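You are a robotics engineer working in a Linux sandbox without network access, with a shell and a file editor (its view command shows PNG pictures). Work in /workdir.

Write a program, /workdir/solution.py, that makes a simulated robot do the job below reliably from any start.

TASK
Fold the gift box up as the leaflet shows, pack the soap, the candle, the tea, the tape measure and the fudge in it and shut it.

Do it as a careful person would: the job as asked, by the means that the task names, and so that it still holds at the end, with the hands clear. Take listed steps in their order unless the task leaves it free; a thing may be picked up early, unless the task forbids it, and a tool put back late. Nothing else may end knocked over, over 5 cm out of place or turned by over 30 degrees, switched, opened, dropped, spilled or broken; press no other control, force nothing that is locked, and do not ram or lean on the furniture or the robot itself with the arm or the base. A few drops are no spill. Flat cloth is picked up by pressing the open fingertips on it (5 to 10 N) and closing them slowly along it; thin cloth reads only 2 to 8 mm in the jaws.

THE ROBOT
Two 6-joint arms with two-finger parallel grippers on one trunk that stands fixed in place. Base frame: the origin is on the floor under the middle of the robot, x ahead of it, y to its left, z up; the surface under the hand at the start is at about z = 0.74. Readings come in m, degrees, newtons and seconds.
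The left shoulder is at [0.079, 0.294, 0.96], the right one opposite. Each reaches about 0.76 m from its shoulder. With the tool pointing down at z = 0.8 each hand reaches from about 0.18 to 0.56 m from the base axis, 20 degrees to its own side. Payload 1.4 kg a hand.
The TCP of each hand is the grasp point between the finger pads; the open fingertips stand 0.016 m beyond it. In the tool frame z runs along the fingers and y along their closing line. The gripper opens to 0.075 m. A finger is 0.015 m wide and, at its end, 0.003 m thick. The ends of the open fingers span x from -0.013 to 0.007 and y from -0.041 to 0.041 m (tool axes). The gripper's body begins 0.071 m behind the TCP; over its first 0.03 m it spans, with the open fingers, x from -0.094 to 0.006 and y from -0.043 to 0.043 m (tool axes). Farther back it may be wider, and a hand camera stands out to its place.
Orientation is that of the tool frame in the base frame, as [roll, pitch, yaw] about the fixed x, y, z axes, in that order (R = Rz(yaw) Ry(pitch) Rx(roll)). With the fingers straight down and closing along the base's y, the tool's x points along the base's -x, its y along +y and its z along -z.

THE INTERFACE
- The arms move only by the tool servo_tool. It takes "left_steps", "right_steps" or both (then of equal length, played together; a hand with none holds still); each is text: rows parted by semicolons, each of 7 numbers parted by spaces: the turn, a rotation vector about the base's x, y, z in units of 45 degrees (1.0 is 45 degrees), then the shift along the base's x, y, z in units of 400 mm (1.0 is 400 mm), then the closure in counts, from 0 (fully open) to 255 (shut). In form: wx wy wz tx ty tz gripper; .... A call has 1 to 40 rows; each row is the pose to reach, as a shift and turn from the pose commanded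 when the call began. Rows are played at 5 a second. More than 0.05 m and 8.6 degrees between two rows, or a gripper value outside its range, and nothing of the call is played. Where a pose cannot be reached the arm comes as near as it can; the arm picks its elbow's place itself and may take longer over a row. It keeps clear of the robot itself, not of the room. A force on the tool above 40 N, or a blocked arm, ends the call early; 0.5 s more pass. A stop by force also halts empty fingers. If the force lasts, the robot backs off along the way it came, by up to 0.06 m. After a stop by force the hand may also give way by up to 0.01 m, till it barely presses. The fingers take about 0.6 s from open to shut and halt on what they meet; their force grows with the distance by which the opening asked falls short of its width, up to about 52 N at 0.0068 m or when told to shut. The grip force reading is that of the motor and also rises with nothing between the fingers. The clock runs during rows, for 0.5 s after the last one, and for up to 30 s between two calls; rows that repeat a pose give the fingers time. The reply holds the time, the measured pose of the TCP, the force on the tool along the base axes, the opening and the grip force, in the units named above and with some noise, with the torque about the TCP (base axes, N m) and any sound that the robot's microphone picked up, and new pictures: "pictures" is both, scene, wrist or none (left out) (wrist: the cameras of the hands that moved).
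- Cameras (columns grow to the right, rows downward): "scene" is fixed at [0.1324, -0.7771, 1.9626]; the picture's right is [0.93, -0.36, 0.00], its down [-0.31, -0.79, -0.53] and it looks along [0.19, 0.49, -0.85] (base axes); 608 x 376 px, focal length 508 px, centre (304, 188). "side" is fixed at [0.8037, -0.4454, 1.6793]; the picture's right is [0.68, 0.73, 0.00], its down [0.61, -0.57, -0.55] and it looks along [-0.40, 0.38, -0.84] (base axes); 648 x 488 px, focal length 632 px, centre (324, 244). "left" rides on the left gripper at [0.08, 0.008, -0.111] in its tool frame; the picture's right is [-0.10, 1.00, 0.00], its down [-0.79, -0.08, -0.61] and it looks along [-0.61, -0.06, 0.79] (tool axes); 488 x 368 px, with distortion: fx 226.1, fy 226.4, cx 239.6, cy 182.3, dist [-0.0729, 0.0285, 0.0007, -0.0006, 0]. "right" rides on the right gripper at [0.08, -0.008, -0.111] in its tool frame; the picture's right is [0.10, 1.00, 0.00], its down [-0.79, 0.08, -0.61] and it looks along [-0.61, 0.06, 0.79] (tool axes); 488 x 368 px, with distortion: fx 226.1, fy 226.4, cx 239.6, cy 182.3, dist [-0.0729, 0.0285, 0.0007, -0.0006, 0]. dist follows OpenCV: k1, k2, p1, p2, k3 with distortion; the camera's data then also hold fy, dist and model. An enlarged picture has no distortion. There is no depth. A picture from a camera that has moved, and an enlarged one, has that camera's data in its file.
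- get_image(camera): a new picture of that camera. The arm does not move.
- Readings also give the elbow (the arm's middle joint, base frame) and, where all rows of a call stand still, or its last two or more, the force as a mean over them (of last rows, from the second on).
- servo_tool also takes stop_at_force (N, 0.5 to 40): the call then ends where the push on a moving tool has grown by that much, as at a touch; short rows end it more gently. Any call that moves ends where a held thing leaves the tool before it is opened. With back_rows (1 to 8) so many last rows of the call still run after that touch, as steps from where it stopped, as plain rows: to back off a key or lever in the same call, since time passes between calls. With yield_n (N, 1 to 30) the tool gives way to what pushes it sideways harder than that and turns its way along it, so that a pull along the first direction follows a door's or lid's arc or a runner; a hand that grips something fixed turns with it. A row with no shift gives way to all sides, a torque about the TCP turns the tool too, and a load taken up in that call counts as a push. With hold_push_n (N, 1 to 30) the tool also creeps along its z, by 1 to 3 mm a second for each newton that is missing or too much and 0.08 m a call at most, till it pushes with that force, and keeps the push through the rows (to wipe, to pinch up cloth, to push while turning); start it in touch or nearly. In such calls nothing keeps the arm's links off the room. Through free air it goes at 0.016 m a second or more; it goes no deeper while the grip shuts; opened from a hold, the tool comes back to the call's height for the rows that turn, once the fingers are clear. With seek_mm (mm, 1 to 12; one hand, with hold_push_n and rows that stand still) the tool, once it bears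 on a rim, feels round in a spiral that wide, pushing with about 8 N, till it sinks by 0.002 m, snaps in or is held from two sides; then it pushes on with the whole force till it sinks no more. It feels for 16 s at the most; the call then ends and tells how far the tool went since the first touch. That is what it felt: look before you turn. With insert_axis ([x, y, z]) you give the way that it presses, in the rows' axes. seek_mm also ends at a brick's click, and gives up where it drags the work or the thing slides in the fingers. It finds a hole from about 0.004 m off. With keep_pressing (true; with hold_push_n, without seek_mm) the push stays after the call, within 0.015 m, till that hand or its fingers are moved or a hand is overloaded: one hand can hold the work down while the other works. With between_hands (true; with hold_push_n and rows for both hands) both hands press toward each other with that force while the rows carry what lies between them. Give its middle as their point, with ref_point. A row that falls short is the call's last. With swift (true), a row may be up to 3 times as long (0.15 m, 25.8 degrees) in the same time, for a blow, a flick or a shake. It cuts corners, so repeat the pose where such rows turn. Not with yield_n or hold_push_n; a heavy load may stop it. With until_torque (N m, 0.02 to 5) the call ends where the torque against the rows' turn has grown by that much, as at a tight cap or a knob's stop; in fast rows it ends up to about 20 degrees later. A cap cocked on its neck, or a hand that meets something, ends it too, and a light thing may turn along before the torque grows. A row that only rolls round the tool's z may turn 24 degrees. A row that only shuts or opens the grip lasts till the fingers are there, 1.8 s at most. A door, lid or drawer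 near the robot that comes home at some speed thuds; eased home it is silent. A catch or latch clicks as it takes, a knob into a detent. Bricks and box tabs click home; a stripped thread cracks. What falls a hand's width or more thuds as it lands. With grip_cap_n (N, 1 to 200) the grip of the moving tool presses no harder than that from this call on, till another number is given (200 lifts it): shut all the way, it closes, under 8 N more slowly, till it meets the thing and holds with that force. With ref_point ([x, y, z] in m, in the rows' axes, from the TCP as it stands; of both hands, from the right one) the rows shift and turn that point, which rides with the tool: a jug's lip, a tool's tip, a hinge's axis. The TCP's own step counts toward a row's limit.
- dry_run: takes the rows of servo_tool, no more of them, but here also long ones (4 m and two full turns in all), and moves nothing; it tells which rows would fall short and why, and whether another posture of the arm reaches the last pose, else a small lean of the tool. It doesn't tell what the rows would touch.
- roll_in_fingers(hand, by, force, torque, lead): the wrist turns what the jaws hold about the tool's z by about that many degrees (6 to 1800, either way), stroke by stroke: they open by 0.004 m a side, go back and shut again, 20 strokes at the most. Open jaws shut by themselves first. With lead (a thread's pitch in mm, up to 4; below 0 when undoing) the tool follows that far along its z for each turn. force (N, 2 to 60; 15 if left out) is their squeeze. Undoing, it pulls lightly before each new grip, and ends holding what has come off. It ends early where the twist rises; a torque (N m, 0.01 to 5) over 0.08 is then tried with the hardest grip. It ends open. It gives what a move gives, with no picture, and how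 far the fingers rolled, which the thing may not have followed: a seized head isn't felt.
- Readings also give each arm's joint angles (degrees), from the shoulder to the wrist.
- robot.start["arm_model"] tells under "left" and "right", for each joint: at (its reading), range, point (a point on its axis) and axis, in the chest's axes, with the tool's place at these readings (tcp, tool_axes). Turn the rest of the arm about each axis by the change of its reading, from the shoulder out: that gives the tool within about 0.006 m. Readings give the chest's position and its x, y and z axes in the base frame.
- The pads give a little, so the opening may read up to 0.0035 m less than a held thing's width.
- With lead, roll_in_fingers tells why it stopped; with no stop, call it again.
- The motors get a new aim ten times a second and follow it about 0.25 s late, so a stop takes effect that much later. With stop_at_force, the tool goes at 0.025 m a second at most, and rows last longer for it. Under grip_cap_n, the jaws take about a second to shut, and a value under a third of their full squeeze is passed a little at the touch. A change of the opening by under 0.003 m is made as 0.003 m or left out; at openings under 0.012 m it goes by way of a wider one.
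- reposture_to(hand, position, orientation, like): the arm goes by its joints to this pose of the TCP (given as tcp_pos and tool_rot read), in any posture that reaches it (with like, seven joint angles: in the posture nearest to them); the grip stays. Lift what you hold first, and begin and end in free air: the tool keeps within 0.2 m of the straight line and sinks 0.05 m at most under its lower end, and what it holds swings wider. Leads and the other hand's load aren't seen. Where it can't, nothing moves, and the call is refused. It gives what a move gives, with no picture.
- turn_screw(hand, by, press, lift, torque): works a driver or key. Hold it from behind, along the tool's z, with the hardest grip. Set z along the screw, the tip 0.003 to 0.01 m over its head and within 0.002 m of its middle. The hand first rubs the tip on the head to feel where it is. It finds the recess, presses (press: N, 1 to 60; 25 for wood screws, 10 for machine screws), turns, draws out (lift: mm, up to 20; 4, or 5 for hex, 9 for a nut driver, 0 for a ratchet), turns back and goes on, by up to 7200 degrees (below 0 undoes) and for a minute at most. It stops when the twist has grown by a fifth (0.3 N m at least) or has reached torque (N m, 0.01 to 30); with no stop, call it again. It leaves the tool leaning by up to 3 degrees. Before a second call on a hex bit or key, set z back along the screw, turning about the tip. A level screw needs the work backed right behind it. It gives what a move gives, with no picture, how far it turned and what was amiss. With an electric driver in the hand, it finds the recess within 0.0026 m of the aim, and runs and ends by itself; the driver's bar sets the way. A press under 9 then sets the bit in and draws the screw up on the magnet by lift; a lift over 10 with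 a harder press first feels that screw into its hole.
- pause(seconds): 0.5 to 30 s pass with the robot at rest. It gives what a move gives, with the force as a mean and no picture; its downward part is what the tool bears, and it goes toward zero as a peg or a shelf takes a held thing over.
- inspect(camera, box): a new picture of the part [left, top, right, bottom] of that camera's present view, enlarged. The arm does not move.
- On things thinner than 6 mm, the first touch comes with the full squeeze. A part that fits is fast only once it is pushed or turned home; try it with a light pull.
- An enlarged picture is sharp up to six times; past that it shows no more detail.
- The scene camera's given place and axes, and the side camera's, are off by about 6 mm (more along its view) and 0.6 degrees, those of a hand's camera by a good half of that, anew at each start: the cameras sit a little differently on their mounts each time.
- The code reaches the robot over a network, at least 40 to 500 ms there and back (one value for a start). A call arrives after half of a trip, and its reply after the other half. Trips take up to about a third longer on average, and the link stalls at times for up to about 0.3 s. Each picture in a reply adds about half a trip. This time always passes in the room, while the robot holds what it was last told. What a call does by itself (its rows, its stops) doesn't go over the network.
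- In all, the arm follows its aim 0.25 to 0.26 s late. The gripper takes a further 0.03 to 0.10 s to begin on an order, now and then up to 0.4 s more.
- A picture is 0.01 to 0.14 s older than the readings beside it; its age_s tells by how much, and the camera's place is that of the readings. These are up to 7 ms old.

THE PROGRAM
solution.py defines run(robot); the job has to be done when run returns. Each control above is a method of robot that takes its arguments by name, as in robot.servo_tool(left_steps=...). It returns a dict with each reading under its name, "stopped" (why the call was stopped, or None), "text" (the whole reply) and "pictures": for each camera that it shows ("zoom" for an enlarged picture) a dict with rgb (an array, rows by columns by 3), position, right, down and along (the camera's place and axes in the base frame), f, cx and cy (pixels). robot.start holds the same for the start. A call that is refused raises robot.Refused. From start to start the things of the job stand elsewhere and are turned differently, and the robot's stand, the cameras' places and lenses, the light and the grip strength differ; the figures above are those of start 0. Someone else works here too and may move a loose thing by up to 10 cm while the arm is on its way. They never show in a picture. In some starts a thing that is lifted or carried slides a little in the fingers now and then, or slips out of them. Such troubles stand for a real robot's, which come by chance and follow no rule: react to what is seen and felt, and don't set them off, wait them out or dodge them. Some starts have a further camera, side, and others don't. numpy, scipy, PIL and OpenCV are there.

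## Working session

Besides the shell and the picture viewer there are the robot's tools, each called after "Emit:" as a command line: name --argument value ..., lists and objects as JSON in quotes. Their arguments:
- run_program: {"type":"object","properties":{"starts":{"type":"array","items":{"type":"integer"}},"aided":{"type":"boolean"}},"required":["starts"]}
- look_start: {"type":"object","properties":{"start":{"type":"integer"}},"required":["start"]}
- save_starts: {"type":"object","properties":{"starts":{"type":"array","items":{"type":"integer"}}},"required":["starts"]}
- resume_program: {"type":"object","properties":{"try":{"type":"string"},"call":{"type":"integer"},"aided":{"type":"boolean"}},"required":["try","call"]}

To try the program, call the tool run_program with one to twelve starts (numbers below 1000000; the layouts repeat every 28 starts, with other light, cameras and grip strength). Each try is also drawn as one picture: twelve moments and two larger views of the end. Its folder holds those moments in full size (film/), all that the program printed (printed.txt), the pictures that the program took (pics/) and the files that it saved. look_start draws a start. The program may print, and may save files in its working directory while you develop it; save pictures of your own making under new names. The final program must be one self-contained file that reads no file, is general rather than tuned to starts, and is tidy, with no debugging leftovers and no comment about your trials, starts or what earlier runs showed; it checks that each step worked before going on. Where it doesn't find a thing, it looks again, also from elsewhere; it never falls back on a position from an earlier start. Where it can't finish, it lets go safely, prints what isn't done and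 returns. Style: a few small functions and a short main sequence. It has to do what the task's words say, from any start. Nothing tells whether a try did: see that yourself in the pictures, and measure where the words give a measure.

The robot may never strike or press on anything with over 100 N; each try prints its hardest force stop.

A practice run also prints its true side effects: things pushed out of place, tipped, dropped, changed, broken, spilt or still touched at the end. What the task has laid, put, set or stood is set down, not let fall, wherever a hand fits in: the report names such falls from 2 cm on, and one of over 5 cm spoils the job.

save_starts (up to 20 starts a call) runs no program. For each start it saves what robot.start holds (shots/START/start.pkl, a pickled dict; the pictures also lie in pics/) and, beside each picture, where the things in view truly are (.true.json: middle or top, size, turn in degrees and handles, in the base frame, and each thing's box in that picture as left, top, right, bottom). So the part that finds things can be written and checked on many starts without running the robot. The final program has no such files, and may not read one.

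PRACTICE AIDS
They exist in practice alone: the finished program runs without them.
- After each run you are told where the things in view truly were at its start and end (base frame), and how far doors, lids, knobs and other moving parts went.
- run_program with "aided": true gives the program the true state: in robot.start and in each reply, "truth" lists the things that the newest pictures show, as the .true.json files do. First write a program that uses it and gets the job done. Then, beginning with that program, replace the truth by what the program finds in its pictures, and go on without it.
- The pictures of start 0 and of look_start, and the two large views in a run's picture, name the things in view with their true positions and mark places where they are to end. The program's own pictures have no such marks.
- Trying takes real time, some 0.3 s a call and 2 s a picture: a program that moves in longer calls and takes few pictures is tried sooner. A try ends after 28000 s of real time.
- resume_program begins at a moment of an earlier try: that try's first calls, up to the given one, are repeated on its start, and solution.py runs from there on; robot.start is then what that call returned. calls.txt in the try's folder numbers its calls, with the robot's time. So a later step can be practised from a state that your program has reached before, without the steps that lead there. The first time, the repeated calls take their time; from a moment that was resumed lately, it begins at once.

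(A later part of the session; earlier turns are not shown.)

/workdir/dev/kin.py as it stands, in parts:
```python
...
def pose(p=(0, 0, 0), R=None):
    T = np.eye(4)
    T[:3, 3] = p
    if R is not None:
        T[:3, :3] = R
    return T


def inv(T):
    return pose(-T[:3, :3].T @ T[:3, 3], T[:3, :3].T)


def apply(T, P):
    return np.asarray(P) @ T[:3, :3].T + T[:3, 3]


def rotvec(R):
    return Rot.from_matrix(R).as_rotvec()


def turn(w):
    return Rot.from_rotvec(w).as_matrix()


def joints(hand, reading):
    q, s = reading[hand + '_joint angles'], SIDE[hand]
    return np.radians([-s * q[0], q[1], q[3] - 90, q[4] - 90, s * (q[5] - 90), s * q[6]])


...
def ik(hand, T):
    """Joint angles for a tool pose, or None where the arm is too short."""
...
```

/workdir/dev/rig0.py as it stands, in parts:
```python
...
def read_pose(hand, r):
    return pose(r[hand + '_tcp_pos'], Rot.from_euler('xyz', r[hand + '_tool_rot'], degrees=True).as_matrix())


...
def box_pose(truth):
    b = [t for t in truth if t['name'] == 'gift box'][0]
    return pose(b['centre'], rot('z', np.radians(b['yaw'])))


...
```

Emit:
run_program --starts '[8,36]' --aided true

```text
start 8: the program ran to its end; ended at 116 s after 46 calls; force stops 0; side effects: none; picture: runs/005_start8/film.png
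truly, at the start (base frame, m): gift box middle [0.424, 0.001, 0.741], turned -173.0 degrees; soap middle [0.319, 0.248, 0.75], turned 177.0 degrees; gift box inside top [0.424, -0.001, 0.743], turned -173.0 degrees; candle middle [0.412, 0.268, 0.75], turned 73.0 degrees; tea middle [0.542, 0.242, 0.75], turned -84.0 degrees; tape measure middle [0.35, -0.38, 0.749], turned 42.0 degrees; fudge middle [0.391, -0.501, 0.75], turned 57.0 degrees; gift box right lid wing middle [0.353, -0.241, 0.741], turned to 0.0 degrees (shut 90.0, open 0.0); gift box right back ear middle [0.329, -0.128, 0.741], turned to 0.0 degrees (shut 90.0, open 0.0); gift box lid middle [0.453, -0.224, 0.741], turned to 0.0 degrees (shut 90.0, open 0.0); gift box back wall middle [0.439, -0.114, 0.741], turned to -0.0 degrees (shut 90.0, open 0.0); gift box right side middle [0.313, -0.013, 0.741], turned to 0.0 degrees (shut 90.0, open 0.0); gift box lid flap middle [0.467, -0.33, 0.741], turned to 0.0 degrees (shut 90.0, open 0.0); gift box left lid wing middle [0.554, -0.214, 0.741], turned to 0.0 degrees (shut 90.0, open 0.0); gift box left back ear middle [0.549, -0.099, 0.741], turned to 0.0 degrees (shut 90.0, open 0.0); gift box left side middle [0.534, 0.016, 0.741], turned to 0.0 degrees (shut 90.0, open 0.0)
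truly, at the end (base frame, m): gift box middle [0.424, 0.001, 0.741], turned -173.0 degrees; soap middle [0.319, 0.248, 0.75], turned 177.0 degrees; gift box inside top [0.424, -0.001, 0.743], turned -173.0 degrees; candle middle [0.412, 0.268, 0.75], turned 73.0 degrees; tea middle [0.542, 0.242, 0.75], turned -84.0 degrees; tape measure middle [0.35, -0.38, 0.749], turned 42.0 degrees; fudge middle [0.391, -0.501, 0.75], turned 57.0 degrees; gift box right back ear middle [0.329, -0.128, 0.741], turned to 0.0 degrees (shut 90.0, open 0.0); gift box right lid wing middle [0.353, -0.241, 0.741], turned to 0.0 degrees (shut 90.0, open 0.0); gift box back wall middle [0.439, -0.114, 0.741], turned to -0.0 degrees (shut 90.0, open 0.0); gift box right side middle [0.313, -0.013, 0.741], turned to 0.0 degrees (shut 90.0, open 0.0); gift box lid middle [0.453, -0.224, 0.741], turned to 0.0 degrees (shut 90.0, open 0.0); gift box lid flap middle [0.467, -0.33, 0.741], turned to 0.0 degrees (shut 90.0, open 0.0); gift box left back ear middle [0.549, -0.099, 0.741], turned to 0.0 degrees (shut 90.0, open 0.0); gift box left lid wing middle [0.554, -0.214, 0.741], turned to 0.0 degrees (shut 90.0, open 0.0); gift box right front ear middle [0.298, 0.103, 0.741], turned to -0.0 degrees (shut 90.0, open 0.0)
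truly, parts that move: gift box right lid wing turns from 90 (shut) to 0 (open) degrees: 0 at the start, 0 to 0 on the way, 0 at the end; gift box right back ear turns from 90 (shut) to 0 (open) degrees: 0 at the start, 0 to 0 on the way, 0 at the end; gift box lid turns from 90 (shut) to 0 (open) degrees: 0 at the start, 0 to 0 on the way, 0 at the end; gift box back wall turns from 90 (shut) to 0 (open) degrees: -0 at the start, -0 to -0 on the way, -0 at the end; gift box right side turns from 90 (shut) to 0 (open) degrees: 0 at the start, 0 to 0 on the way, 0 at the end; gift box lid flap turns from 90 (shut) to 0 (open) degrees: 0 at the start, 0 to 0 on the way, 0 at the end; gift box left lid wing turns from 90 (shut) to 0 (open) degrees: 0 at the start, 0 to 0 on the way, 0 at the end; gift box left back ear turns from 90 (shut) to 0 (open) degrees: 0 at the start, 0 to 0 on the way, 0 at the end
6 -67.9  -5.9 -55.1] [-0.52 -0.29  1.13 -0.03  1.32  1.25] [-4.4 -5.6 -3.6] [-0.6, -1.9, 0.0]
right [ 42.2  41.9 -25.8 -16.5   9.7   8.5] [ 0.56 -1.38  1.32 -1.45 -0.72 -1.2 ] [-1.4  2.9  3.6] [-4.0, -2.3, -0.4]
right [ 27.8  41.2 -16.5 -33.8  -2.2  47.2] [ 0.39 -0.23 -1.3   1.01  0.51 -1.28] [-0.4  5.3  6.6] [1.5, 0.7, 0.7]
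right [ 46.7  22.9   8.1 -37.6   5.2   2. ] [-0.02  1.31 -0.61  0.92 -0.66  1.16] [ 0.7 -3.9 -5.1] [1.8, 1.8, -0.1]
right [ 21.2  18.8  23.2 -54.9  14.2 -40.6] [ 0.51  1.29 -0.82  1.09 -0.97  0.97] [-2.5 -1.2 -5.7] [3.0, 1.6, 0.1]
right [ 30.7   1.1  42.4 -60.4  -6.7 -38.5] [-0.05  0.91 -1.09  1.35  1.04 -0.89] [-1.4  3.   0.2] [1.8, 1.2, 0.9]
right [ 43.4  44.3 -25.4 -31.1   0.6 -37.7] [-0.09 -1.33  1.47 -1.82 -0.76 -0.89] [3.5 0.1 3.7] [-3.0, -3.4, -0.8]
right [ 10.3  22.5  18.2 -45.1  23.3 -22.2] [ 0.05  1.49 -0.58  0.08 -1.22 -0.96] [ 1.5 -2.1 -7.3] [2.5, 0.7, -0.7]
right [ 30.8  52.2 -46.4  -8.7   2.2 -16.1] [-0.   -2.06  3.09 -2.74  0.86 -1.04] [-0.1  4.   2. ] [-2.6, -2.0, -1.0]
right [ 54.3  14.8  10.8 -28.8 -25.5 -48.5] [-0.52  1.35 -0.79  0.17  1.25  1.69] [ 0.8  0.8 -4.3] [1.8, 2.4, -0.7]
right [ 43.8  15.7  17.9 -41.    3.6  40.8] [ 0.42 -0.99  0.82 -0.87 -0.51 -0.81] [-0.8  1.   2.2] [-1.4, 0.0, 0.0]
right [ 50.6  48.  -31.2 -17.9 -19.4  -4. ] [-0.37 -1.42  1.02 -1.16  0.94  1.36] [2.2 0.3 4.8] [-1.7, -3.8, -1.4]
right [ 15.8  10.2  39.5 -74.9  15.6 -31.4] [ 0.24  1.15 -0.41  1.17 -1.22  1.04] [-3.4 -3.9 -7. ] [1.4, 1.2, -0.1]
right [ 47.2  16.5  21.9 -50.5   5.2  19.7] [-0.4  -0.98  1.44 -1.27  0.73 -0.96] [-1.9 -0.9 -0.2] [-1.5, -1.7, -1.0]
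right [ 51.3  -1.8  40.3 -60.2 -25.3  33.1] [-0.62  0.58 -0.43  0.94  1.34 -0.78] [-1.7 -1.1 -3.7] [1.1, 0.3, 0.3]
time_s: 116.0
left_tcp_pos: [0.2528, 0.4491, 1.0005]
left_tool_rot: [-179.4, 0.8, -149.6]
left_wrist_force: [-0.8, -1.4, -0.9]
left_wrist_torque: [0.0, -0.04, 0.02]
left_grip_width: 0.0749
left_grasp_force: 0.2
left_joint angles: [-36.9, 2.8, 0.0, 96.9, 79.6, 89.3, -6.6]
left_elbow: [0.0862, 0.3199, 1.2241]
right_tcp_pos: [0.3093, -0.1362, 0.9019]
right_tool_rot: [-149.2, 5.4, -100.0]
right_wrist_force: [1.1, 0.3, 0.3]
right_wrist_torque: [0.0, 0.03, -0.02]
right_grip_width: 0.0749
right_grasp_force: 0.1
right_joint angles: [50.7, -1.2, 0.0, 129.9, 30.7, 114.0, -32.3]
right_elbow: [0.069, -0.289, 1.224]
right joints allow a turn about the tool's z of: [160.0, -80.0]
chest position: [-0.0001, -0.0001, 0.9599]
chest axes: [[1.0, 0.0, 0.0], [0.0, 1.0, 0.0], [0.0, 0.0, 1.0]]

start 36: the program ran to its end; ended at 118 s after 46 calls; force stops 0; side effects: none; picture: runs/005_start36/film.png
truly, at the start (base frame, m): gift box middle [0.424, 0.001, 0.741], turned -173.0 degrees; soap middle [0.319, 0.248, 0.75], turned 177.0 degrees; gift box inside top [0.424, -0.001, 0.743], turned -173.0 degrees; candle middle [0.412, 0.268, 0.75], turned 73.0 degrees; tea middle [0.542, 0.242, 0.75], turned -84.0 degrees; tape measure middle [0.35, -0.38, 0.749], turned 42.0 degrees; fudge middle [0.391, -0.501, 0.75], turned 57.0 degrees; gift box right front ear middle [0.298, 0.103, 0.741], turned to -0.0 degrees (shut 90.0, open 0.0); gift box right back ear middle [0.329, -0.128, 0.741], turned to 0.0 degrees (shut 90.0, open 0.0); gift box wall top middle [0.405, 0.144, 0.741], turned to -0.0 degrees (shut 90.0, open 0.0); gift box front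 wall middle [0.408, 0.116, 0.741], turned to -0.0 degrees (shut 90.0, open 0.0); gift box inner wall middle [0.401, 0.171, 0.741], turned to 0.0 degrees (shut 90.0, open 0.0); gift box right lid wing middle [0.353, -0.241, 0.741], turned to 0.0 degrees (shut 90.0, open 0.0); gift box right side middle [0.313, -0.013, 0.741], turned to 0.0 degrees (shut 90.0, open 0.0); gift box back wall middle [0.439, -0.114, 0.741], turned to -0.0 degrees (shut 90.0, open 0.0); gift box lid middle [0.453, -0.224, 0.741], turned to 0.0 degrees (shut 90.0, open 0.0)
truly, at the end (base frame, m): gift box middle [0.424, 0.001, 0.741], turned -173.0 degrees; soap middle [0.319, 0.248, 0.75], turned 177.0 degrees; gift box inside top [0.424, -0.001, 0.743], turned -173.0 degrees; candle middle [0.412, 0.268, 0.75], turned 73.0 degrees; tea middle [0.542, 0.242, 0.75], turned -84.0 degrees; tape measure middle [0.35, -0.38, 0.749], turned 42.0 degrees; fudge middle [0.391, -0.501, 0.75], turned 57.0 degrees; gift box right back ear middle [0.329, -0.128, 0.741], turned to 0.0 degrees (shut 90.0, open 0.0); gift box right lid wing middle [0.353, -0.241, 0.741], turned to 0.0 degrees (shut 90.0, open 0.0); gift box back wall middle [0.439, -0.114, 0.741], turned to -0.0 degrees (shut 90.0, open 0.0); gift box right side middle [0.313, -0.013, 0.741], turned to 0.0 degrees (shut 90.0, open 0.0); gift box lid middle [0.453, -0.224, 0.741], turned to 0.0 degrees (shut 90.0, open 0.0); gift box lid flap middle [0.467, -0.33, 0.741], turned to 0.0 degrees (shut 90.0, open 0.0); gift box left back ear middle [0.549, -0.099, 0.741], turned to 0.0 degrees (shut 90.0, open 0.0); gift box left lid wing middle [0.554, -0.214, 0.741], turned to 0.0 degrees (shut 90.0, open 0.0); gift box right front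 ear middle [0.298, 0.103, 0.741], turned to -0.0 degrees (shut 90.0, open 0.0)
truly, parts that move: gift box right front ear turns from 90 (shut) to 0 (open) degrees: -0 at the start, -0 to -0 on the way, -0 at the end; gift box right back ear turns from 90 (shut) to 0 (open) degrees: 0 at the start, 0 to 0 on the way, 0 at the end; gift box wall top turns from 90 (shut) to 0 (open) degrees: -0 at the start, -0 to -0 on the way, -0 at the end; gift box front wall turns from 90 (shut) to 0 (open) degrees: -0 at the start, -0 to -0 on the way, -0 at the end; gift box inner wall turns from 90 (shut) to 0 (open) degrees: 0 at the start, 0 to 0 on the way, 0 at the end; gift box right lid wing turns from 90 (shut) to 0 (open) degrees: 0 at the start, 0 to 0 on the way, 0 at the end; gift box right side turns from 90 (shut) to 0 (open) degrees: 0 at the start, 0 to 0 on the way, 0 at the end; gift box back wall turns from 90 (shut) to 0 (open) degrees: -0 at the start, -0 to -0 on the way, -0 at the end
2.6 -67.9  -5.9 -55.1] [-0.02 -0.99  1.23  0.37  1.02  1.05] [-6.9 -5.3 -0.6] [-0.6, -1.5, -0.5]
right [ 42.2  41.9 -25.8 -16.5   9.7   8.5] [ 0.36 -1.48  1.52 -0.95 -0.62 -0.9 ] [-1.9  0.4  3.6] [-2.8, -2.2, -1.1]
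right [ 27.8  41.2 -16.5 -33.8  -2.2  47.2] [ 0.29 -0.43 -0.7   0.91  0.61 -1.08] [-2.2  4.1  5.8] [2.1, 1.1, 0.8]
right [ 46.7  22.9   8.1 -37.6   5.2   2. ] [-0.32  1.41 -0.81  0.82 -0.56  1.26] [ 3.1 -3.6 -4.4] [2.2, 1.9, 0.6]
right [ 21.2  18.8  23.2 -54.9  14.2 -40.6] [ 0.51  1.19 -0.52  0.59 -0.97  0.87] [-1.9 -0.7 -6. ] [2.4, 1.2, -0.8]
right [ 30.7   1.1  42.4 -60.4  -6.7 -38.5] [-0.65  0.91 -0.59  0.85  1.14 -0.59] [-1.4 -0.1 -2. ] [2.4, 0.7, 0.2]
right [ 43.4  44.3 -25.4 -31.1   0.6 -37.7] [-0.39 -1.43  1.37 -1.52 -0.66 -0.69] [ 5.1 -1.9  4.9] [-2.8, -2.9, -1.0]
right [ 10.3  22.5  18.2 -45.1  23.3 -22.2] [ 0.35  1.19 -0.58  0.28 -1.32 -1.16] [ 0.5 -0.7 -5.4] [2.2, -0.5, 0.3]
right [ 30.8  52.2 -46.4  -8.7   2.2 -16.1] [ 0.1  -1.66  1.99 -2.24  0.76 -0.84] [1.1 4.8 4.4] [-3.5, -1.5, -0.2]
right [ 54.3  14.8  10.8 -28.8 -25.5 -48.5] [-0.12  1.05 -0.59  0.37  1.35  1.09] [-2.   1.4 -3.8] [0.8, 1.6, 0.7]
right [ 43.8  15.7  17.9 -41.    3.6  40.8] [ 0.62 -0.99  0.62 -0.77 -0.81 -1.31] [-1.   1.8  2.6] [-2.3, -1.1, -0.7]
right [ 50.6  48.  -31.2 -17.9 -19.4  -4. ] [-0.27 -1.32  1.12 -1.36  1.04  1.06] [1.4 1.  3.4] [-2.9, -3.2, -0.4]
right [ 15.8  10.2  39.5 -74.9  15.6 -31.4] [ 0.54  1.15 -0.81  1.27 -1.32  0.74] [-2.4 -1.7 -5.9] [2.0, 0.0, -1.2]
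right [ 47.2  16.5  21.9 -50.5   5.2  19.7] [-0.4  -0.88  1.14 -0.97  0.63 -1.16] [-0.9 -0.8  0.6] [-2.2, -1.1, -0.3]
right [ 51.3  -1.8  40.3 -60.2 -25.3  33.1] [-0.62  0.88 -0.93  1.04  1.44 -0.98] [-1.2  0.4 -3.5] [1.2, 1.2, -0.1]
time_s: 117.9
left_tcp_pos: [0.2511, 0.4482, 1.0005]
left_tool_rot: [-179.4, 0.5, -149.8]
left_wrist_force: [-1.8, -0.3, -1.0]
left_wrist_torque: [0.0, -0.01, -0.02]
left_grip_width: 0.075
left_grasp_force: 0.0
left_joint angles: [-37.0, 2.6, 0.0, 97.1, 79.8, 89.3, -6.8]
left_elbow: [0.0858, 0.319, 1.2239]
right_tcp_pos: [0.3098, -0.1347, 0.9021]
right_tool_rot: [-149.3, 5.5, -100.0]
right_wrist_force: [1.2, 1.2, -0.1]
right_wrist_torque: [0.02, 0.08, 0.01]
right_grip_width: 0.0748
right_grasp_force: 0.1
right_joint angles: [50.7, -0.9, 0.0, 129.4, 30.8, 113.9, -32.1]
right_elbow: [0.0701, -0.288, 1.224]
right joints allow a turn about the tool's z of: [160.0, -80.0]
chest position: [-0.0, -0.0, 0.9599]
chest axes: [[1.0, 0.0, 0.0], [0.0, 1.0, 0.0], [0.0, 0.0, 1.0]]
```

```bash
cd /workdir; ls runs; cat runs/*_start36/printed.txt
```

```text
003_start11
004_start8
005_start36
005_start8
left [-22.7  19.8  20.4 -45.4 -19.1 -21. ] [-0.33 -0.75 -0.77  1.    1.1   1.04] [ 1.5 -0.1  6.7] [-0.2, -0.6, 1.0]
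left [-45.4  33.2 -12.5 -19.6  -0.6  61.4] [ 0.26 -1.2   1.11 -0.86 -0.66 -1.37] [-0.2  1.1  3.9] [-2.7, 2.0, -0.7]
left [-44.2  30.   -2.2 -51.8   4.5  55.8] [-0.4   1.48 -0.56  1.05 -0.71  0.76] [-6.  -2.1 -9.1] [2.4, -2.7, 0.5]
left [-38.9  42.8 -31.5 -21.7   0.   32.5] [-0.23 -1.59  1.75 -1.67  0.69  0.98] [ 0.8 -1.1  4. ] [-3.2, 2.2, -0.6]
left [-16.2  -5.2  41.8 -55.6 -21.7  25.9] [-0.53  0.75 -0.69  1.05  1.46  0.97] [-0.4  1.1 -2. ] [1.8, -1.2, 0.2]
left [-48.5   2.9  39.1 -62.4   9.8  -3.9] [ 0.38 -0.8   1.02  0.97 -1.14  0.93] [-7.6  6.  -2.6] [-1.1, 1.3, -0.7]
left [-32.1  39.7  -5.5 -43.3 -14.5 -52.5] [-0.23 -1.29  1.51 -1.26  0.93  1.08] [-0.7  0.8  2.8] [-2.6, 1.5, -0.7]
left [-33.   12.1  32.7 -68.    3.9 -43. ] [ 0.33  0.96 -0.63  1.14 -1.1  -0.96] [-2.1  0.4 -4.2] [1.8, -0.2, -1.0]
left [-37.7  11.8  38.7 -76.3 -10.2  57. ] [ 0.48  1.15 -0.57  0.98  0.77 -1.19] [ 1.7  5.5 -6.1] [1.8, -0.9, -0.6]
left [-52.   36.1   8.3 -48.4  25.1 -16.3] [ 0.32 -1.07  0.26  0.71 -1.19  1.  ] [-2.7  0.9  4.2] [0.3, 0.8, 1.1]
left [-58.7  34.2  -9.2 -28.3  14.9  19.1] [ 0.34  0.48  1.06 -0.66  0.63 -1.29] [ 2.6  5.9 -6.5] [-0.5, 1.8, -0.8]
left [-45.   24.    7.8 -41.  -19.7  49.7] [-0.46  1.39 -0.71  0.94  1.28 -1.07] [-0.9  2.3 -7.9] [1.4, -2.1, -0.7]
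left [-51.   26.4  14.4 -52.3  -3.9  57. ] [ 0.18 -1.04 -0.63  1.03 -1.21 -1.05] [-0.7 -1.9  9.7] [0.2, -0.2, 0.7]
left [-26.6  26.8  13.7 -42.5 -24.3 -64.3] [-0.28 -1.18  1.26 -1.04  0.89  1.36] [-2.1  1.3  1.2] [-2.7, 1.7, -0.3]
left [-37.5  19.5  12.1 -41.4  -4.3   7.6] [ 0.48  0.97  1.26 -0.68 -0.91 -1.21] [ -3.9   4.3 -10.6] [0.2, 0.0, -0.3]
left [-30.3  26.5  -1.7 -21.4 -10.4  35.9] [-0.36 -1.31  1.42 -1.02  0.83 -1.  ] [-1.9  2.4  0.1] [-2.9, 0.7, -0.2]
left [-50.9  29.    0.  -40.1  -1.3   4.7] [ 0.21 -1.12 -0.71  0.92 -0.65  1.07] [ 0.2 -2.2 10.6] [0.7, 1.0, -0.1]
left [-38.3  -4.5  52.6 -78.6   3.4 -22.9] [-0.47  0.79 -0.9   1.78 -0.14  1.25] [-4.6 -1.4 -2.1] [1.1, -2.3, -0.6]
left [-52.9  11.   30.4 -57.4   1.9 -57.9] [ 0.4  -0.86  1.19 -1.08  0.47  0.97] [1.1 3.7 0.5] [-1.2, 1.2, 0.2]
left [-41.5  15.1  22.5 -53.5  -7.6  18.8] [-0.42 -0.4   0.21  0.32  0.82 -1.21] [-1.3  2.2  0.8] [-0.9, -0.2, 0.8]
left [-35.1  28.6   5.1 -35.3 -19.8  50.7] [-0.33 -1.18  1.37 -0.85  1.13 -1.07] [-2.4  3.2 -0.1] [-2.0, 0.6, -0.2]
left [-31.2  32.9  -2.6 -50.1 -10.9  -1.8] [-0.41 -1.25  0.87  0.73 -0.48  1.32] [-8.  -1.2  4.5] [-1.3, -0.1, 0.2]
right [ 49.4  42.9 -20.7 -14.5 -10.8 -14.3] [-0.24 -1.26  1.06 -1.11  0.99 -0.6 ] [-0.9  1.8  2.5] [-2.0, -2.6, -0.3]
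right [ 13.6  19.6  14.  -42.1  21.  -28.7] [ 0.31  1.41 -0.9   0.98 -1.16  0.89] [-0.3 -2.2 -6.1] [2.3, 0.4, -0.1]
right [ 43.3  20.3  25.  -57.5   5.3 -44.2] [-0.13 -1.22 -0.51  0.84  0.68  0.37] [1.  1.8 9.3] [0.5, -0.1, 0.8]
right [ 30.9  -2.9  52.  -71.5 -10.5 -22.3] [ 0.41  1.13 -1.01  1.46  0.93 -1.04] [-3.6  4.3 -1.4] [1.4, 1.1, 0.1]
right [ 14.2  42.6  -4.2 -30.4  10.2  -8.8] [ 0.27 -1.2   1.14 -1.53 -0.95 -0.65] [ 2.3 -0.2  1.3] [-2.9, 0.3, -0.4]
right [ 27.1  42.5 -29.8 -11.4   6.4  41. ] [-0.2  -1.09  0.69 -0.87  0.43 -1.37] [0.7 0.9 4.5] [-1.6, -0.9, -0.4]
right [ 25.3   2.3  35.6 -63.   26.8 -34.8] [-0.16  1.   -0.75  1.3  -0.81  1.17] [ 0.6 -3.3 -4.3] [1.7, 0.0, -0.4]
right [ 50.8  12.7  32.6 -67.9  -5.9 -55.1] [-0.02 -0.99  1.23  0.37  1.02  1.05] [-6.9 -5.3 -0.6] [-0.6, -1.5, -0.5]
right [ 42.2  41.9 -25.8 -16.5   9.7   8.5] [ 0.36 -1.48  1.52 -0.95 -0.62 -0.9 ] [-1.9  0.4  3.6] [-2.8, -2.2, -1.1]
right [ 27.8  41.2 -16.5 -33.8  -2.2  47.2] [ 0.29 -0.43 -0.7   0.91  0.61 -1.08] [-2.2  4.1  5.8] [2.1, 1.1, 0.8]
right [ 46.7  22.9   8.1 -37.6   5.2   2. ] [-0.32  1.41 -0.81  0.82 -0.56  1.26] [ 3.1 -3.6 -4.4] [2.2, 1.9, 0.6]
right [ 21.2  18.8  23.2 -54.9  14.2 -40.6] [ 0.51  1.19 -0.52  0.59 -0.97  0.87] [-1.9 -0.7 -6. ] [2.4, 1.2, -0.8]
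right [ 30.7   1.1  42.4 -60.4  -6.7 -38.5] [-0.65  0.91 -0.59  0.85  1.14 -0.59] [-1.4 -0.1 -2. ] [2.4, 0.7, 0.2]
right [ 43.4  44.3 -25.4 -31.1   0.6 -37.7] [-0.39 -1.43  1.37 -1.52 -0.66 -0.69] [ 5.1 -1.9  4.9] [-2.8, -2.9, -1.0]
right [ 10.3  22.5  18.2 -45.1  23.3 -22.2] [ 0.35  1.19 -0.58  0.28 -1.32 -1.16] [ 0.5 -0.7 -5.4] [2.2, -0.5, 0.3]
right [ 30.8  52.2 -46.4  -8.7   2.2 -16.1] [ 0.1  -1.66  1.99 -2.24  0.76 -0.84] [1.1 4.8 4.4] [-3.5, -1.5, -0.2]
right [ 54.3  14.8  10.8 -28.8 -25.5 -48.5] [-0.12  1.05 -0.59  0.37  1.35  1.09] [-2.   1.4 -3.8] [0.8, 1.6, 0.7]
right [ 43.8  15.7  17.9 -41.    3.6  40.8] [ 0.62 -0.99  0.62 -0.77 -0.81 -1.31] [-1.   1.8  2.6] [-2.3, -1.1, -0.7]
right [ 50.6  48.  -31.2 -17.9 -19.4  -4. ] [-0.27 -1.32  1.12 -1.36  1.04  1.06] [1.4 1.  3.4] [-2.9, -3.2, -0.4]
right [ 15.8  10.2  39.5 -74.9  15.6 -31.4] [ 0.54  1.15 -0.81  1.27 -1.32  0.74] [-2.4 -1.7 -5.9] [2.0, 0.0, -1.2]
right [ 47.2  16.5  21.9 -50.5   5.2  19.7] [-0.4  -0.88  1.14 -0.97  0.63 -1.16] [-0.9 -0.8  0.6] [-2.2, -1.1, -0.3]
right [ 51.3  -1.8  40.3 -60.2 -25.3  33.1] [-0.62  0.88 -0.93  1.04  1.44 -0.98] [-1.2  0.4 -3.5] [1.2, 1.2, -0.1]
time_s: 117.9
left_tcp_pos: [0.2511, 0.4482, 1.0005]
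left_tool_rot: [-179.4, 0.5, -149.8]
left_wrist_force: [-1.8, -0.3, -1.0]
left_wrist_torque: [0.0, -0.01, -0.02]
left_grip_width: 0.075
left_grasp_force: 0.0
left_joint angles: [-37.0, 2.6, 0.0, 97.1, 79.8, 89.3, -6.8]
left_elbow: [0.0858, 0.319, 1.2239]
right_tcp_pos: [0.3098, -0.1347, 0.9021]
right_tool_rot: [-149.3, 5.5, -100.0]
right_wrist_force: [1.2, 1.2, -0.1]
right_wrist_torque: [0.02, 0.08, 0.01]
right_grip_width: 0.0748
right_grasp_force: 0.1
right_joint angles: [50.7, -0.9, 0.0, 129.4, 30.8, 113.9, -32.1]
right_elbow: [0.0701, -0.288, 1.224]
right joints allow a turn about the tool's z of: [160.0, -80.0]
chest position: [-0.0, -0.0, 0.9599]
chest axes: [[1.0, 0.0, 0.0], [0.0, 1.0, 0.0], [0.0, 0.0, 1.0]]
```

```bash
cd /workdir; cat > dev/model0.py <<'EOF'
import cv2
from scipy.ndimage import map_coordinates
HALF = [(0, -196), (32, -196), (33, -199), (64, -199), (65, -196), (81, -196), (84.5, -144), (88, -142), (88, -99), (90, -99), (90, -150), (124, -150), (134, -130), (134, -90), (135.6, -90),
        (135.6, 90), (134, 90), (134, 125), (124, 146), (90, 146), (90, 143), (83, 143), (83, 147), (96, 152), (110, 168), (122, 192), (122, 292), (83, 308), (83, 315), (78, 315), (66, 354), (0, 354)]
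OUTLINE = np.array(HALF + [(-x, y) for x, y in HALF[-2:0:-1]], float) / 1000


def cam_pose(p):
    return pose(p['position'], np.array([p['right'], p['down'], p['along']], float).T)


def project(p, C, P):
    X = (np.asarray(P) - C[:3, 3]) @ C[:3, :3]
    x, y = X[..., 0] / X[..., 2], X[..., 1] / X[..., 2]
    if 'dist' in p:
        k1, k2, p1, p2, k3 = p['dist']
        r = np.minimum(x * x + y * y, 3)
        k = 1 + r * (k1 + r * (k2 + r * k3))
        x, y = x * k + 2 * p1 * x * y + p2 * (r + 2 * x * x), y * k + p1 * (r + 2 * y * y) + 2 * p2 * x * y
    return np.stack([p['cx'] + p['f'] * x, p['cy'] + p.get('fy', p['f']) * y], -1)
EOF
cat > tmp/t.py <<'EOF'
import sys,pickle
for f in ('kin','rig0','model0'): exec(open(f'dev/{f}.py').read())
start,log=pickle.load(open('runs/005_start8/log.pkl','rb'))
B=box_pose(start['truth'])
P=np.concatenate([np.linspace(a,b,8) for a,b in zip(OUTLINE,np.roll(OUTLINE,-1,0))]); P=apply(B,np.c_[P,np.full(len(P),.002)])
ims=[]
for cmd,r in log:
    for h,p in r['pictures'].items():
        im=p['rgb'].copy()
        cv2.polylines(im,[project(p,cam_pose(p),P).astype(np.int32)],True,(255,0,0),1)
        ims.append(im)
ims=[ims[i] for i in (0,2,5,8,23,24,27,30,33)]
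cv2.imwrite('tmp/a.png',np.vstack([np.hstack(ims[i:i+3]) for i in (0,3,6)])[...,::-1])
EOF
python3 tmp/t.py
```

```text
(no output)
```

View /workdir/tmp/a.png

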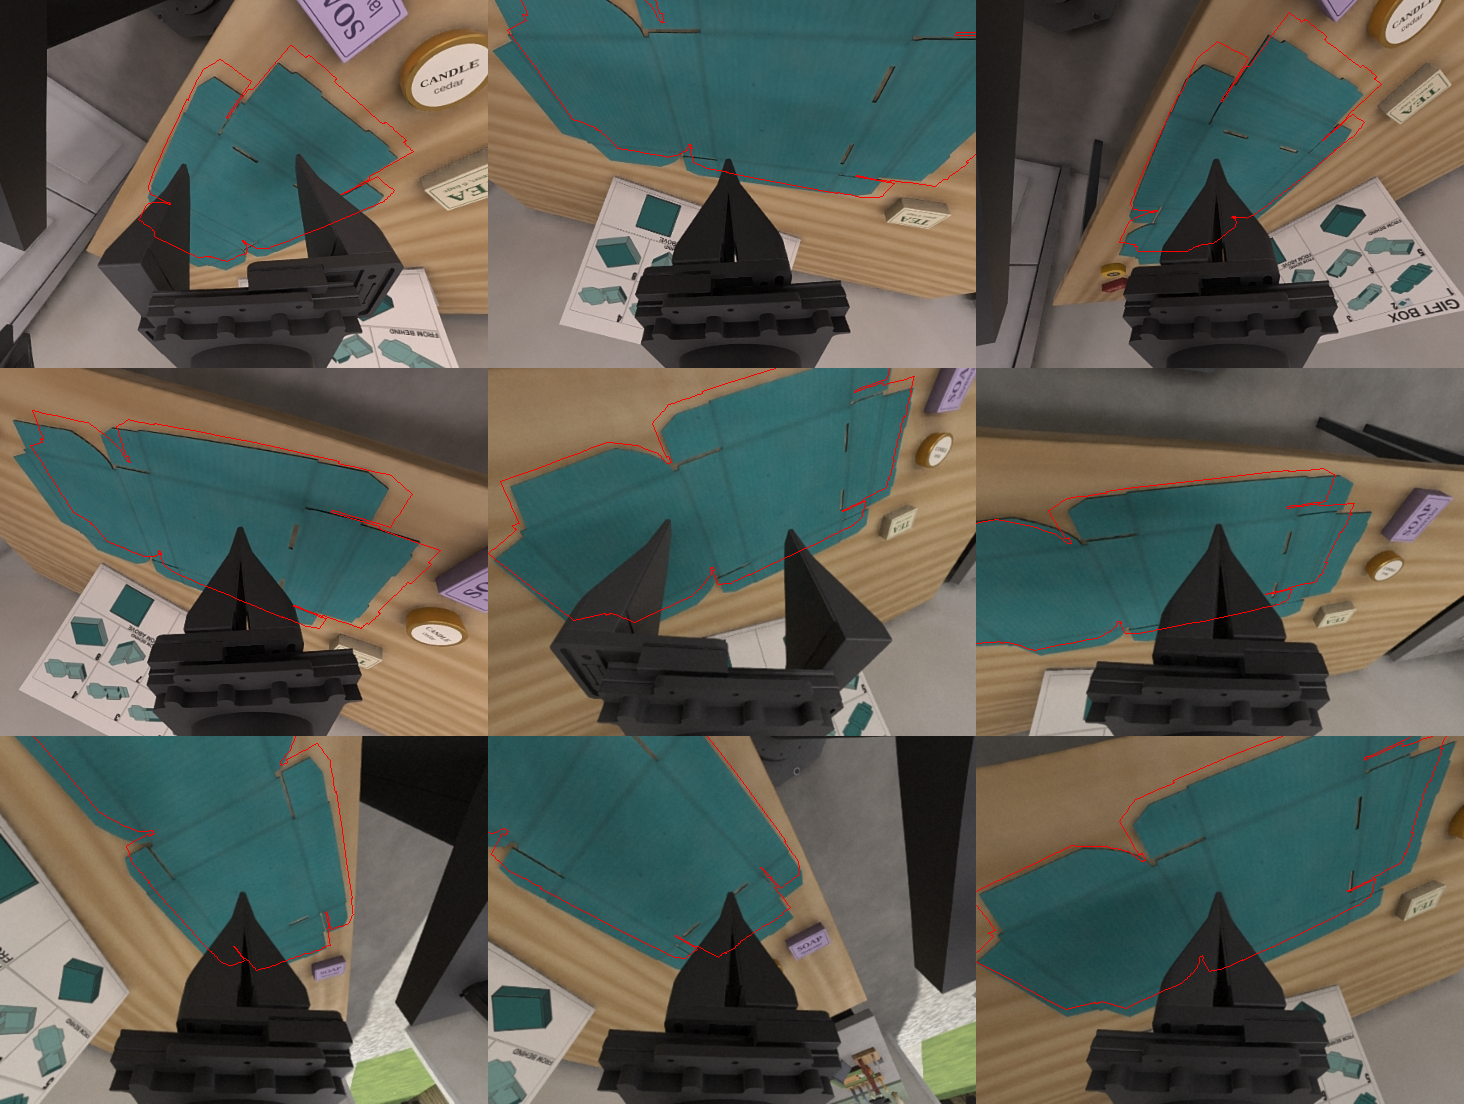

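```bash
cd /workdir; cat >> dev/model0.py <<'EOF'


def tealness(rgb):
    f = cv2.GaussianBlur(rgb.astype(np.float32), (0, 0), .7)
    return (f[..., 1] - f[..., 0]) / (f[..., 1] + f[..., 0] + 8)


def outline_points(step=.004):
    P, N = [], []
    for a, b in zip(OUTLINE, np.roll(OUTLINE, -1, 0)):
        L = np.linalg.norm(b - a)
        if L < .012: continue
        n = int(L / step)
        for t in np.linspace(.003 / L, 1 - .003 / L, n):
            P.append(np.r_[a + t * (b - a), 0]); N.append(np.r_[(b - a)[1] / L, -(b - a)[0] / L, 0])
    return np.array(P), np.array(N)


def twist(x):
    return pose(x[:3], turn(x[3:]))


def fit_flat(p, B, C=None, reaches=(35, 25, 15, 8, 4, 3, 3)):
    P0, N = outline_points()
    P0, N = apply(B, P0), N @ B[:3, :3].T
    f = cv2.GaussianBlur(p['rgb'].astype(np.float32), (0, 0), .7)
    te = tealness(p['rgb']); lin = f[..., 1] - f[..., 0]; red = f[..., 0]
    H, W = te.shape
    C0 = cam_pose(p) if C is None else C
    x = np.zeros(6)
    for reach in reaches:
        C = C0 @ twist(x)
        facing = ((C[:3, 3] - P0) * N).sum(1) > 0
        P = P0.copy(); P[:, 2] = np.where(facing, .74, .7425)
        uv = project(p, C, P)
        t = project(p, C, P + .001 * np.cross([0, 0, 1], N)) - uv
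        n = np.c_[t[:, 1], -t[:, 0]]; n /= np.linalg.norm(n, axis=1)[:, None]
        n *= np.sign((n * (project(p, C, P + .001 * N) - uv)).sum(1))[:, None]
        s = np.arange(-reach - 3, reach + 3.1, .5)
        Q = uv[:, None] + s[None, :, None] * n[:, None]
        v = map_coordinates(te, [Q[..., 1], Q[..., 0]], order=1, cval=np.nan)
        rr = map_coordinates(red, [Q[..., 1], Q[..., 0]], order=1, cval=np.nan)
        sc = np.where((v[:, :-12] > .12) & (v[:, 12:] < -.08) & (rr[:, 12:] > 60), rr[:, 7:-5] - rr[:, 5:-7], 0) * np.exp(-.5 * (s[6:-6] / reach) ** 2)
        sc = np.nan_to_num(sc)
        k = sc.argmax(1); ok = (sc.max(1) > 3) & ((P - C[:3, 3]) @ C[:3, 2] > .03)
        tgt = uv + s[6:-6][k][:, None] * n
        for it in range(4):
            res = lambda x: ((project(p, C0 @ twist(x), P[ok]) - tgt[ok]) * n[ok]).sum(1)
            r = res(x); J = np.array([(res(x + 1e-5 * e) - r) / 1e-5 for e in np.eye(6)]).T
            w = 1 / (1 + (r / max(.7, reach / 5)) ** 2)
            pr = np.diag([1 / .03 ** 2] * 3 + [1 / .1 ** 2] * 3) * max(1, reach ** 2 / 4)
            A = J.T @ (J * w[:, None]) + pr
            x = x - np.linalg.solve(A, J.T @ (w * r) + pr @ x)
    return C0 @ twist(x), np.median(abs(r)), int((abs(r) < 1).sum()), np.linalg.inv(A)
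EOF
cat > tmp/t.py <<'EOF'
import sys,pickle
for f in ('kin','rig0','model0'): exec(open(f'dev/{f}.py').read())
S=3
Y,X=np.meshgrid(np.arange(-220*S,380*S)/S/1000,np.arange(-160*S,160*S)/S/1000)
acc=np.zeros(X.shape+(3,));wt=np.zeros(X.shape)
for run in ('005_start8','005_start36'):
  start,log=pickle.load(open(f'runs/{run}/log.pkl','rb'))
  B=box_pose(start['truth']); out=[]
  G=apply(B,np.stack([X,Y,0*X+.0015],-1))
  for i,(cmd,r) in enumerate(log):
    for h,p in r['pictures'].items():
        C,e,n,cov=fit_flat(p,B)
        T=read_pose(h,r); Tt=C@inv(cam_pose(p))@T
        if run=='005_start8': print(h[0],'%.2f'%e,n,((Tt-T)[:3,3]*1000).round(1),np.degrees(rotvec(Tt[:3,:3]@T[:3,:3].T)).round(1),np.sqrt(np.diag(cov))[:3].max().round(4))
        out.append((h,joints(h,r),ik(h,cmd[h]),C,cam_pose(p),T,cov,e,n))
        if e<.4:
            uv=project(p,C,G).astype(np.float32)
            im=cv2.remap(p['rgb'],uv[...,0],uv[...,1],cv2.INTER_CUBIC)
            d=G-C[:3,3]; dd=np.linalg.norm(d,axis=-1)
            ok=(d@C[:3,2]>.03)&(uv[...,0]>1)&(uv[...,0]<486)&(uv[...,1]>1)&(uv[...,1]<366)&((uv[...,1]<150)|(abs(uv[...,0]-245)>160))
            w=ok*(-d[...,2]/dd/dd)**8
            acc+=im*w[...,None];wt+=w
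  pickle.dump(out,open(f'tmp/cal_{run}.pkl','wb'))
img=np.clip(acc/(wt[...,None]+1e-9)*1.4,0,255).astype(np.uint8).copy()
cv2.polylines(img,[((OUTLINE[:,::-1]*1000+[220,160])*S).astype(np.int32)],True,(255,0,0),1)
cv2.imwrite('tmp/a.png',img[...,::-1])
EOF
python3 tmp/t.py
```

```text
l 0.01 258 [-1.9 14.   2.2] [ 2.2  0.6 -1.1] 0.0007
l 0.06 272 [-0.7  5.9  3.3] [ 2.7  0.7 -1.1] 0.0008
l 0.01 227 [-9.   4.9 -4.6] [ 3.5  0.5 -0.9] 0.001
l 0.02 254 [-5.1  5.1  1.1] [ 3.2  0.6 -0.9] 0.0009
l 0.01 333 [-5.3  7.1  1.2] [ 2.1  1.4 -1. ] 0.0008
l 0.02 284 [-1.1 16.7 -0.5] [ 2.7 -0.1 -0.7] 0.0009
l 0.02 198 [ 0.7 13.9  0.7] [ 2.4 -0.  -0.9] 0.0012
l 0.02 221 [-0.9 15.   0.5] [ 2.5  0.5 -1. ] 0.0008
l 0.02 330 [-4.1 10.  -2. ] [ 3.1  0.7 -0.8] 0.0006
l 0.03 152 [ 1.7 15.2  5.3] [ 2.8  0.1 -0.8] 0.001
l 0.02 227 [ 0.7 12.7  2.7] [ 3.3 -0.1 -1.1] 0.0019
l 0.02 275 [-2.9 10.  -0. ] [ 3.3  0.2 -1.4] 0.0009
l 0.02 259 [-2.3 11.3 -0.5] [ 3.1  0.2 -1. ] 0.0008
l 0.02 245 [ 2.5 13.9  0.9] [ 2.1  0.2 -1.2] 0.0006
l 0.01 283 [-1.9 13.1  1.8] [ 2.6  0.6 -1.2] 0.001
l 0.02 296 [-1.6  6.1  5.9] [ 2.3  0.8 -1.6] 0.0009
l 0.01 207 [ 0.5 16.3  1.5] [ 3.   0.2 -0.9] 0.0014
l 0.02 281 [-2.  15.2 -2.5] [ 2.6  0.3 -0.8] 0.0007
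l 0.23 229 [ 7.2 17.7  2. ] [ 2.8 -0.2 -0.8] 0.0009
l 0.00 308 [-3.3 13.2 -0. ] [ 3.   0.2 -1.2] 0.0008
l 0.01 317 [-2.   6.7  3.3] [ 2.6  0.5 -1.6] 0.0008
l 0.02 253 [-4.6 10.3 -0. ] [ 2.6  1.1 -0.8] 0.0007
r 0.04 223 [  9.1 -12.7  -2.5] [-1.9  3.3 -0. ] 0.0009
r 0.02 287 [ 0.  -5.9 -4.8] [0.4 2.8 0.8] 0.0006
r 0.01 241 [  4.8 -13.5  -6.4] [-2.1  2.6  0.7] 0.0007
r 0.01 259 [ 1.3 -9.2 -8.8] [-1.2  3.3  1.4] 0.0005
r 0.46 206 [ 2.8 -5.2 -1.7] [0.7 2.5 0.4] 0.0008
r 0.01 195 [ 1.6 -8.9 -3.9] [-0.   3.1  0. ] 0.0018
r 0.01 240 [ 2.6 -8.5 -8.1] [-0.9  2.6  0.8] 0.0009
r 0.01 240 [  5.3 -14.9 -10.6] [-2.7  2.4  1.3] 0.0007
r 0.02 157 [ 7.8 -9.9 -3.2] [-1.9  3.3  0.5] 0.0017
r 0.01 201 [-0.7 -8.5 -6.4] [-0.9  3.4  0.6] 0.0014
r 0.01 184 [  6.3 -14.2  -5.5] [-2.3  3.1  0.7] 0.0018
r 0.02 275 [ 0.3 -7.8 -6. ] [-0.4  2.8  1.1] 0.0005
r 0.02 254 [  1.1 -11.6  -8.3] [-1.   3.1  0.9] 0.0006
r 0.02 159 [  4.7 -12.8  -9.3] [-2.5  2.   0.1] 0.0029
r 0.41 286 [ 0.5 -4.  -3.7] [0.7 2.7 0.5] 0.0005
r 0.03 188 [ 2.1 -9.8 -4.1] [-0.8  2.9  0.2] 0.0019
r 0.02 315 [  6.  -14.7  -5.2] [-2.9  3.1  0.8] 0.0008
r 0.02 172 [  3.3 -10.   -6.3] [-2.3  3.1  0.8] 0.002
r 0.05 202 [  9.5 -14.5  -5.7] [-2.4  3.4  0.4] 0.0017
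r 0.46 215 [-0.3 -5.8 -9.2] [-0.3  2.7  1.4] 0.0004
r 0.01 153 [  6.  -12.5  -7.6] [-2.1  2.9  0.6] 0.0017
r 0.01 205 [  8.  -12.  -10.3] [-3.   3.4  0.9] 0.0012
```

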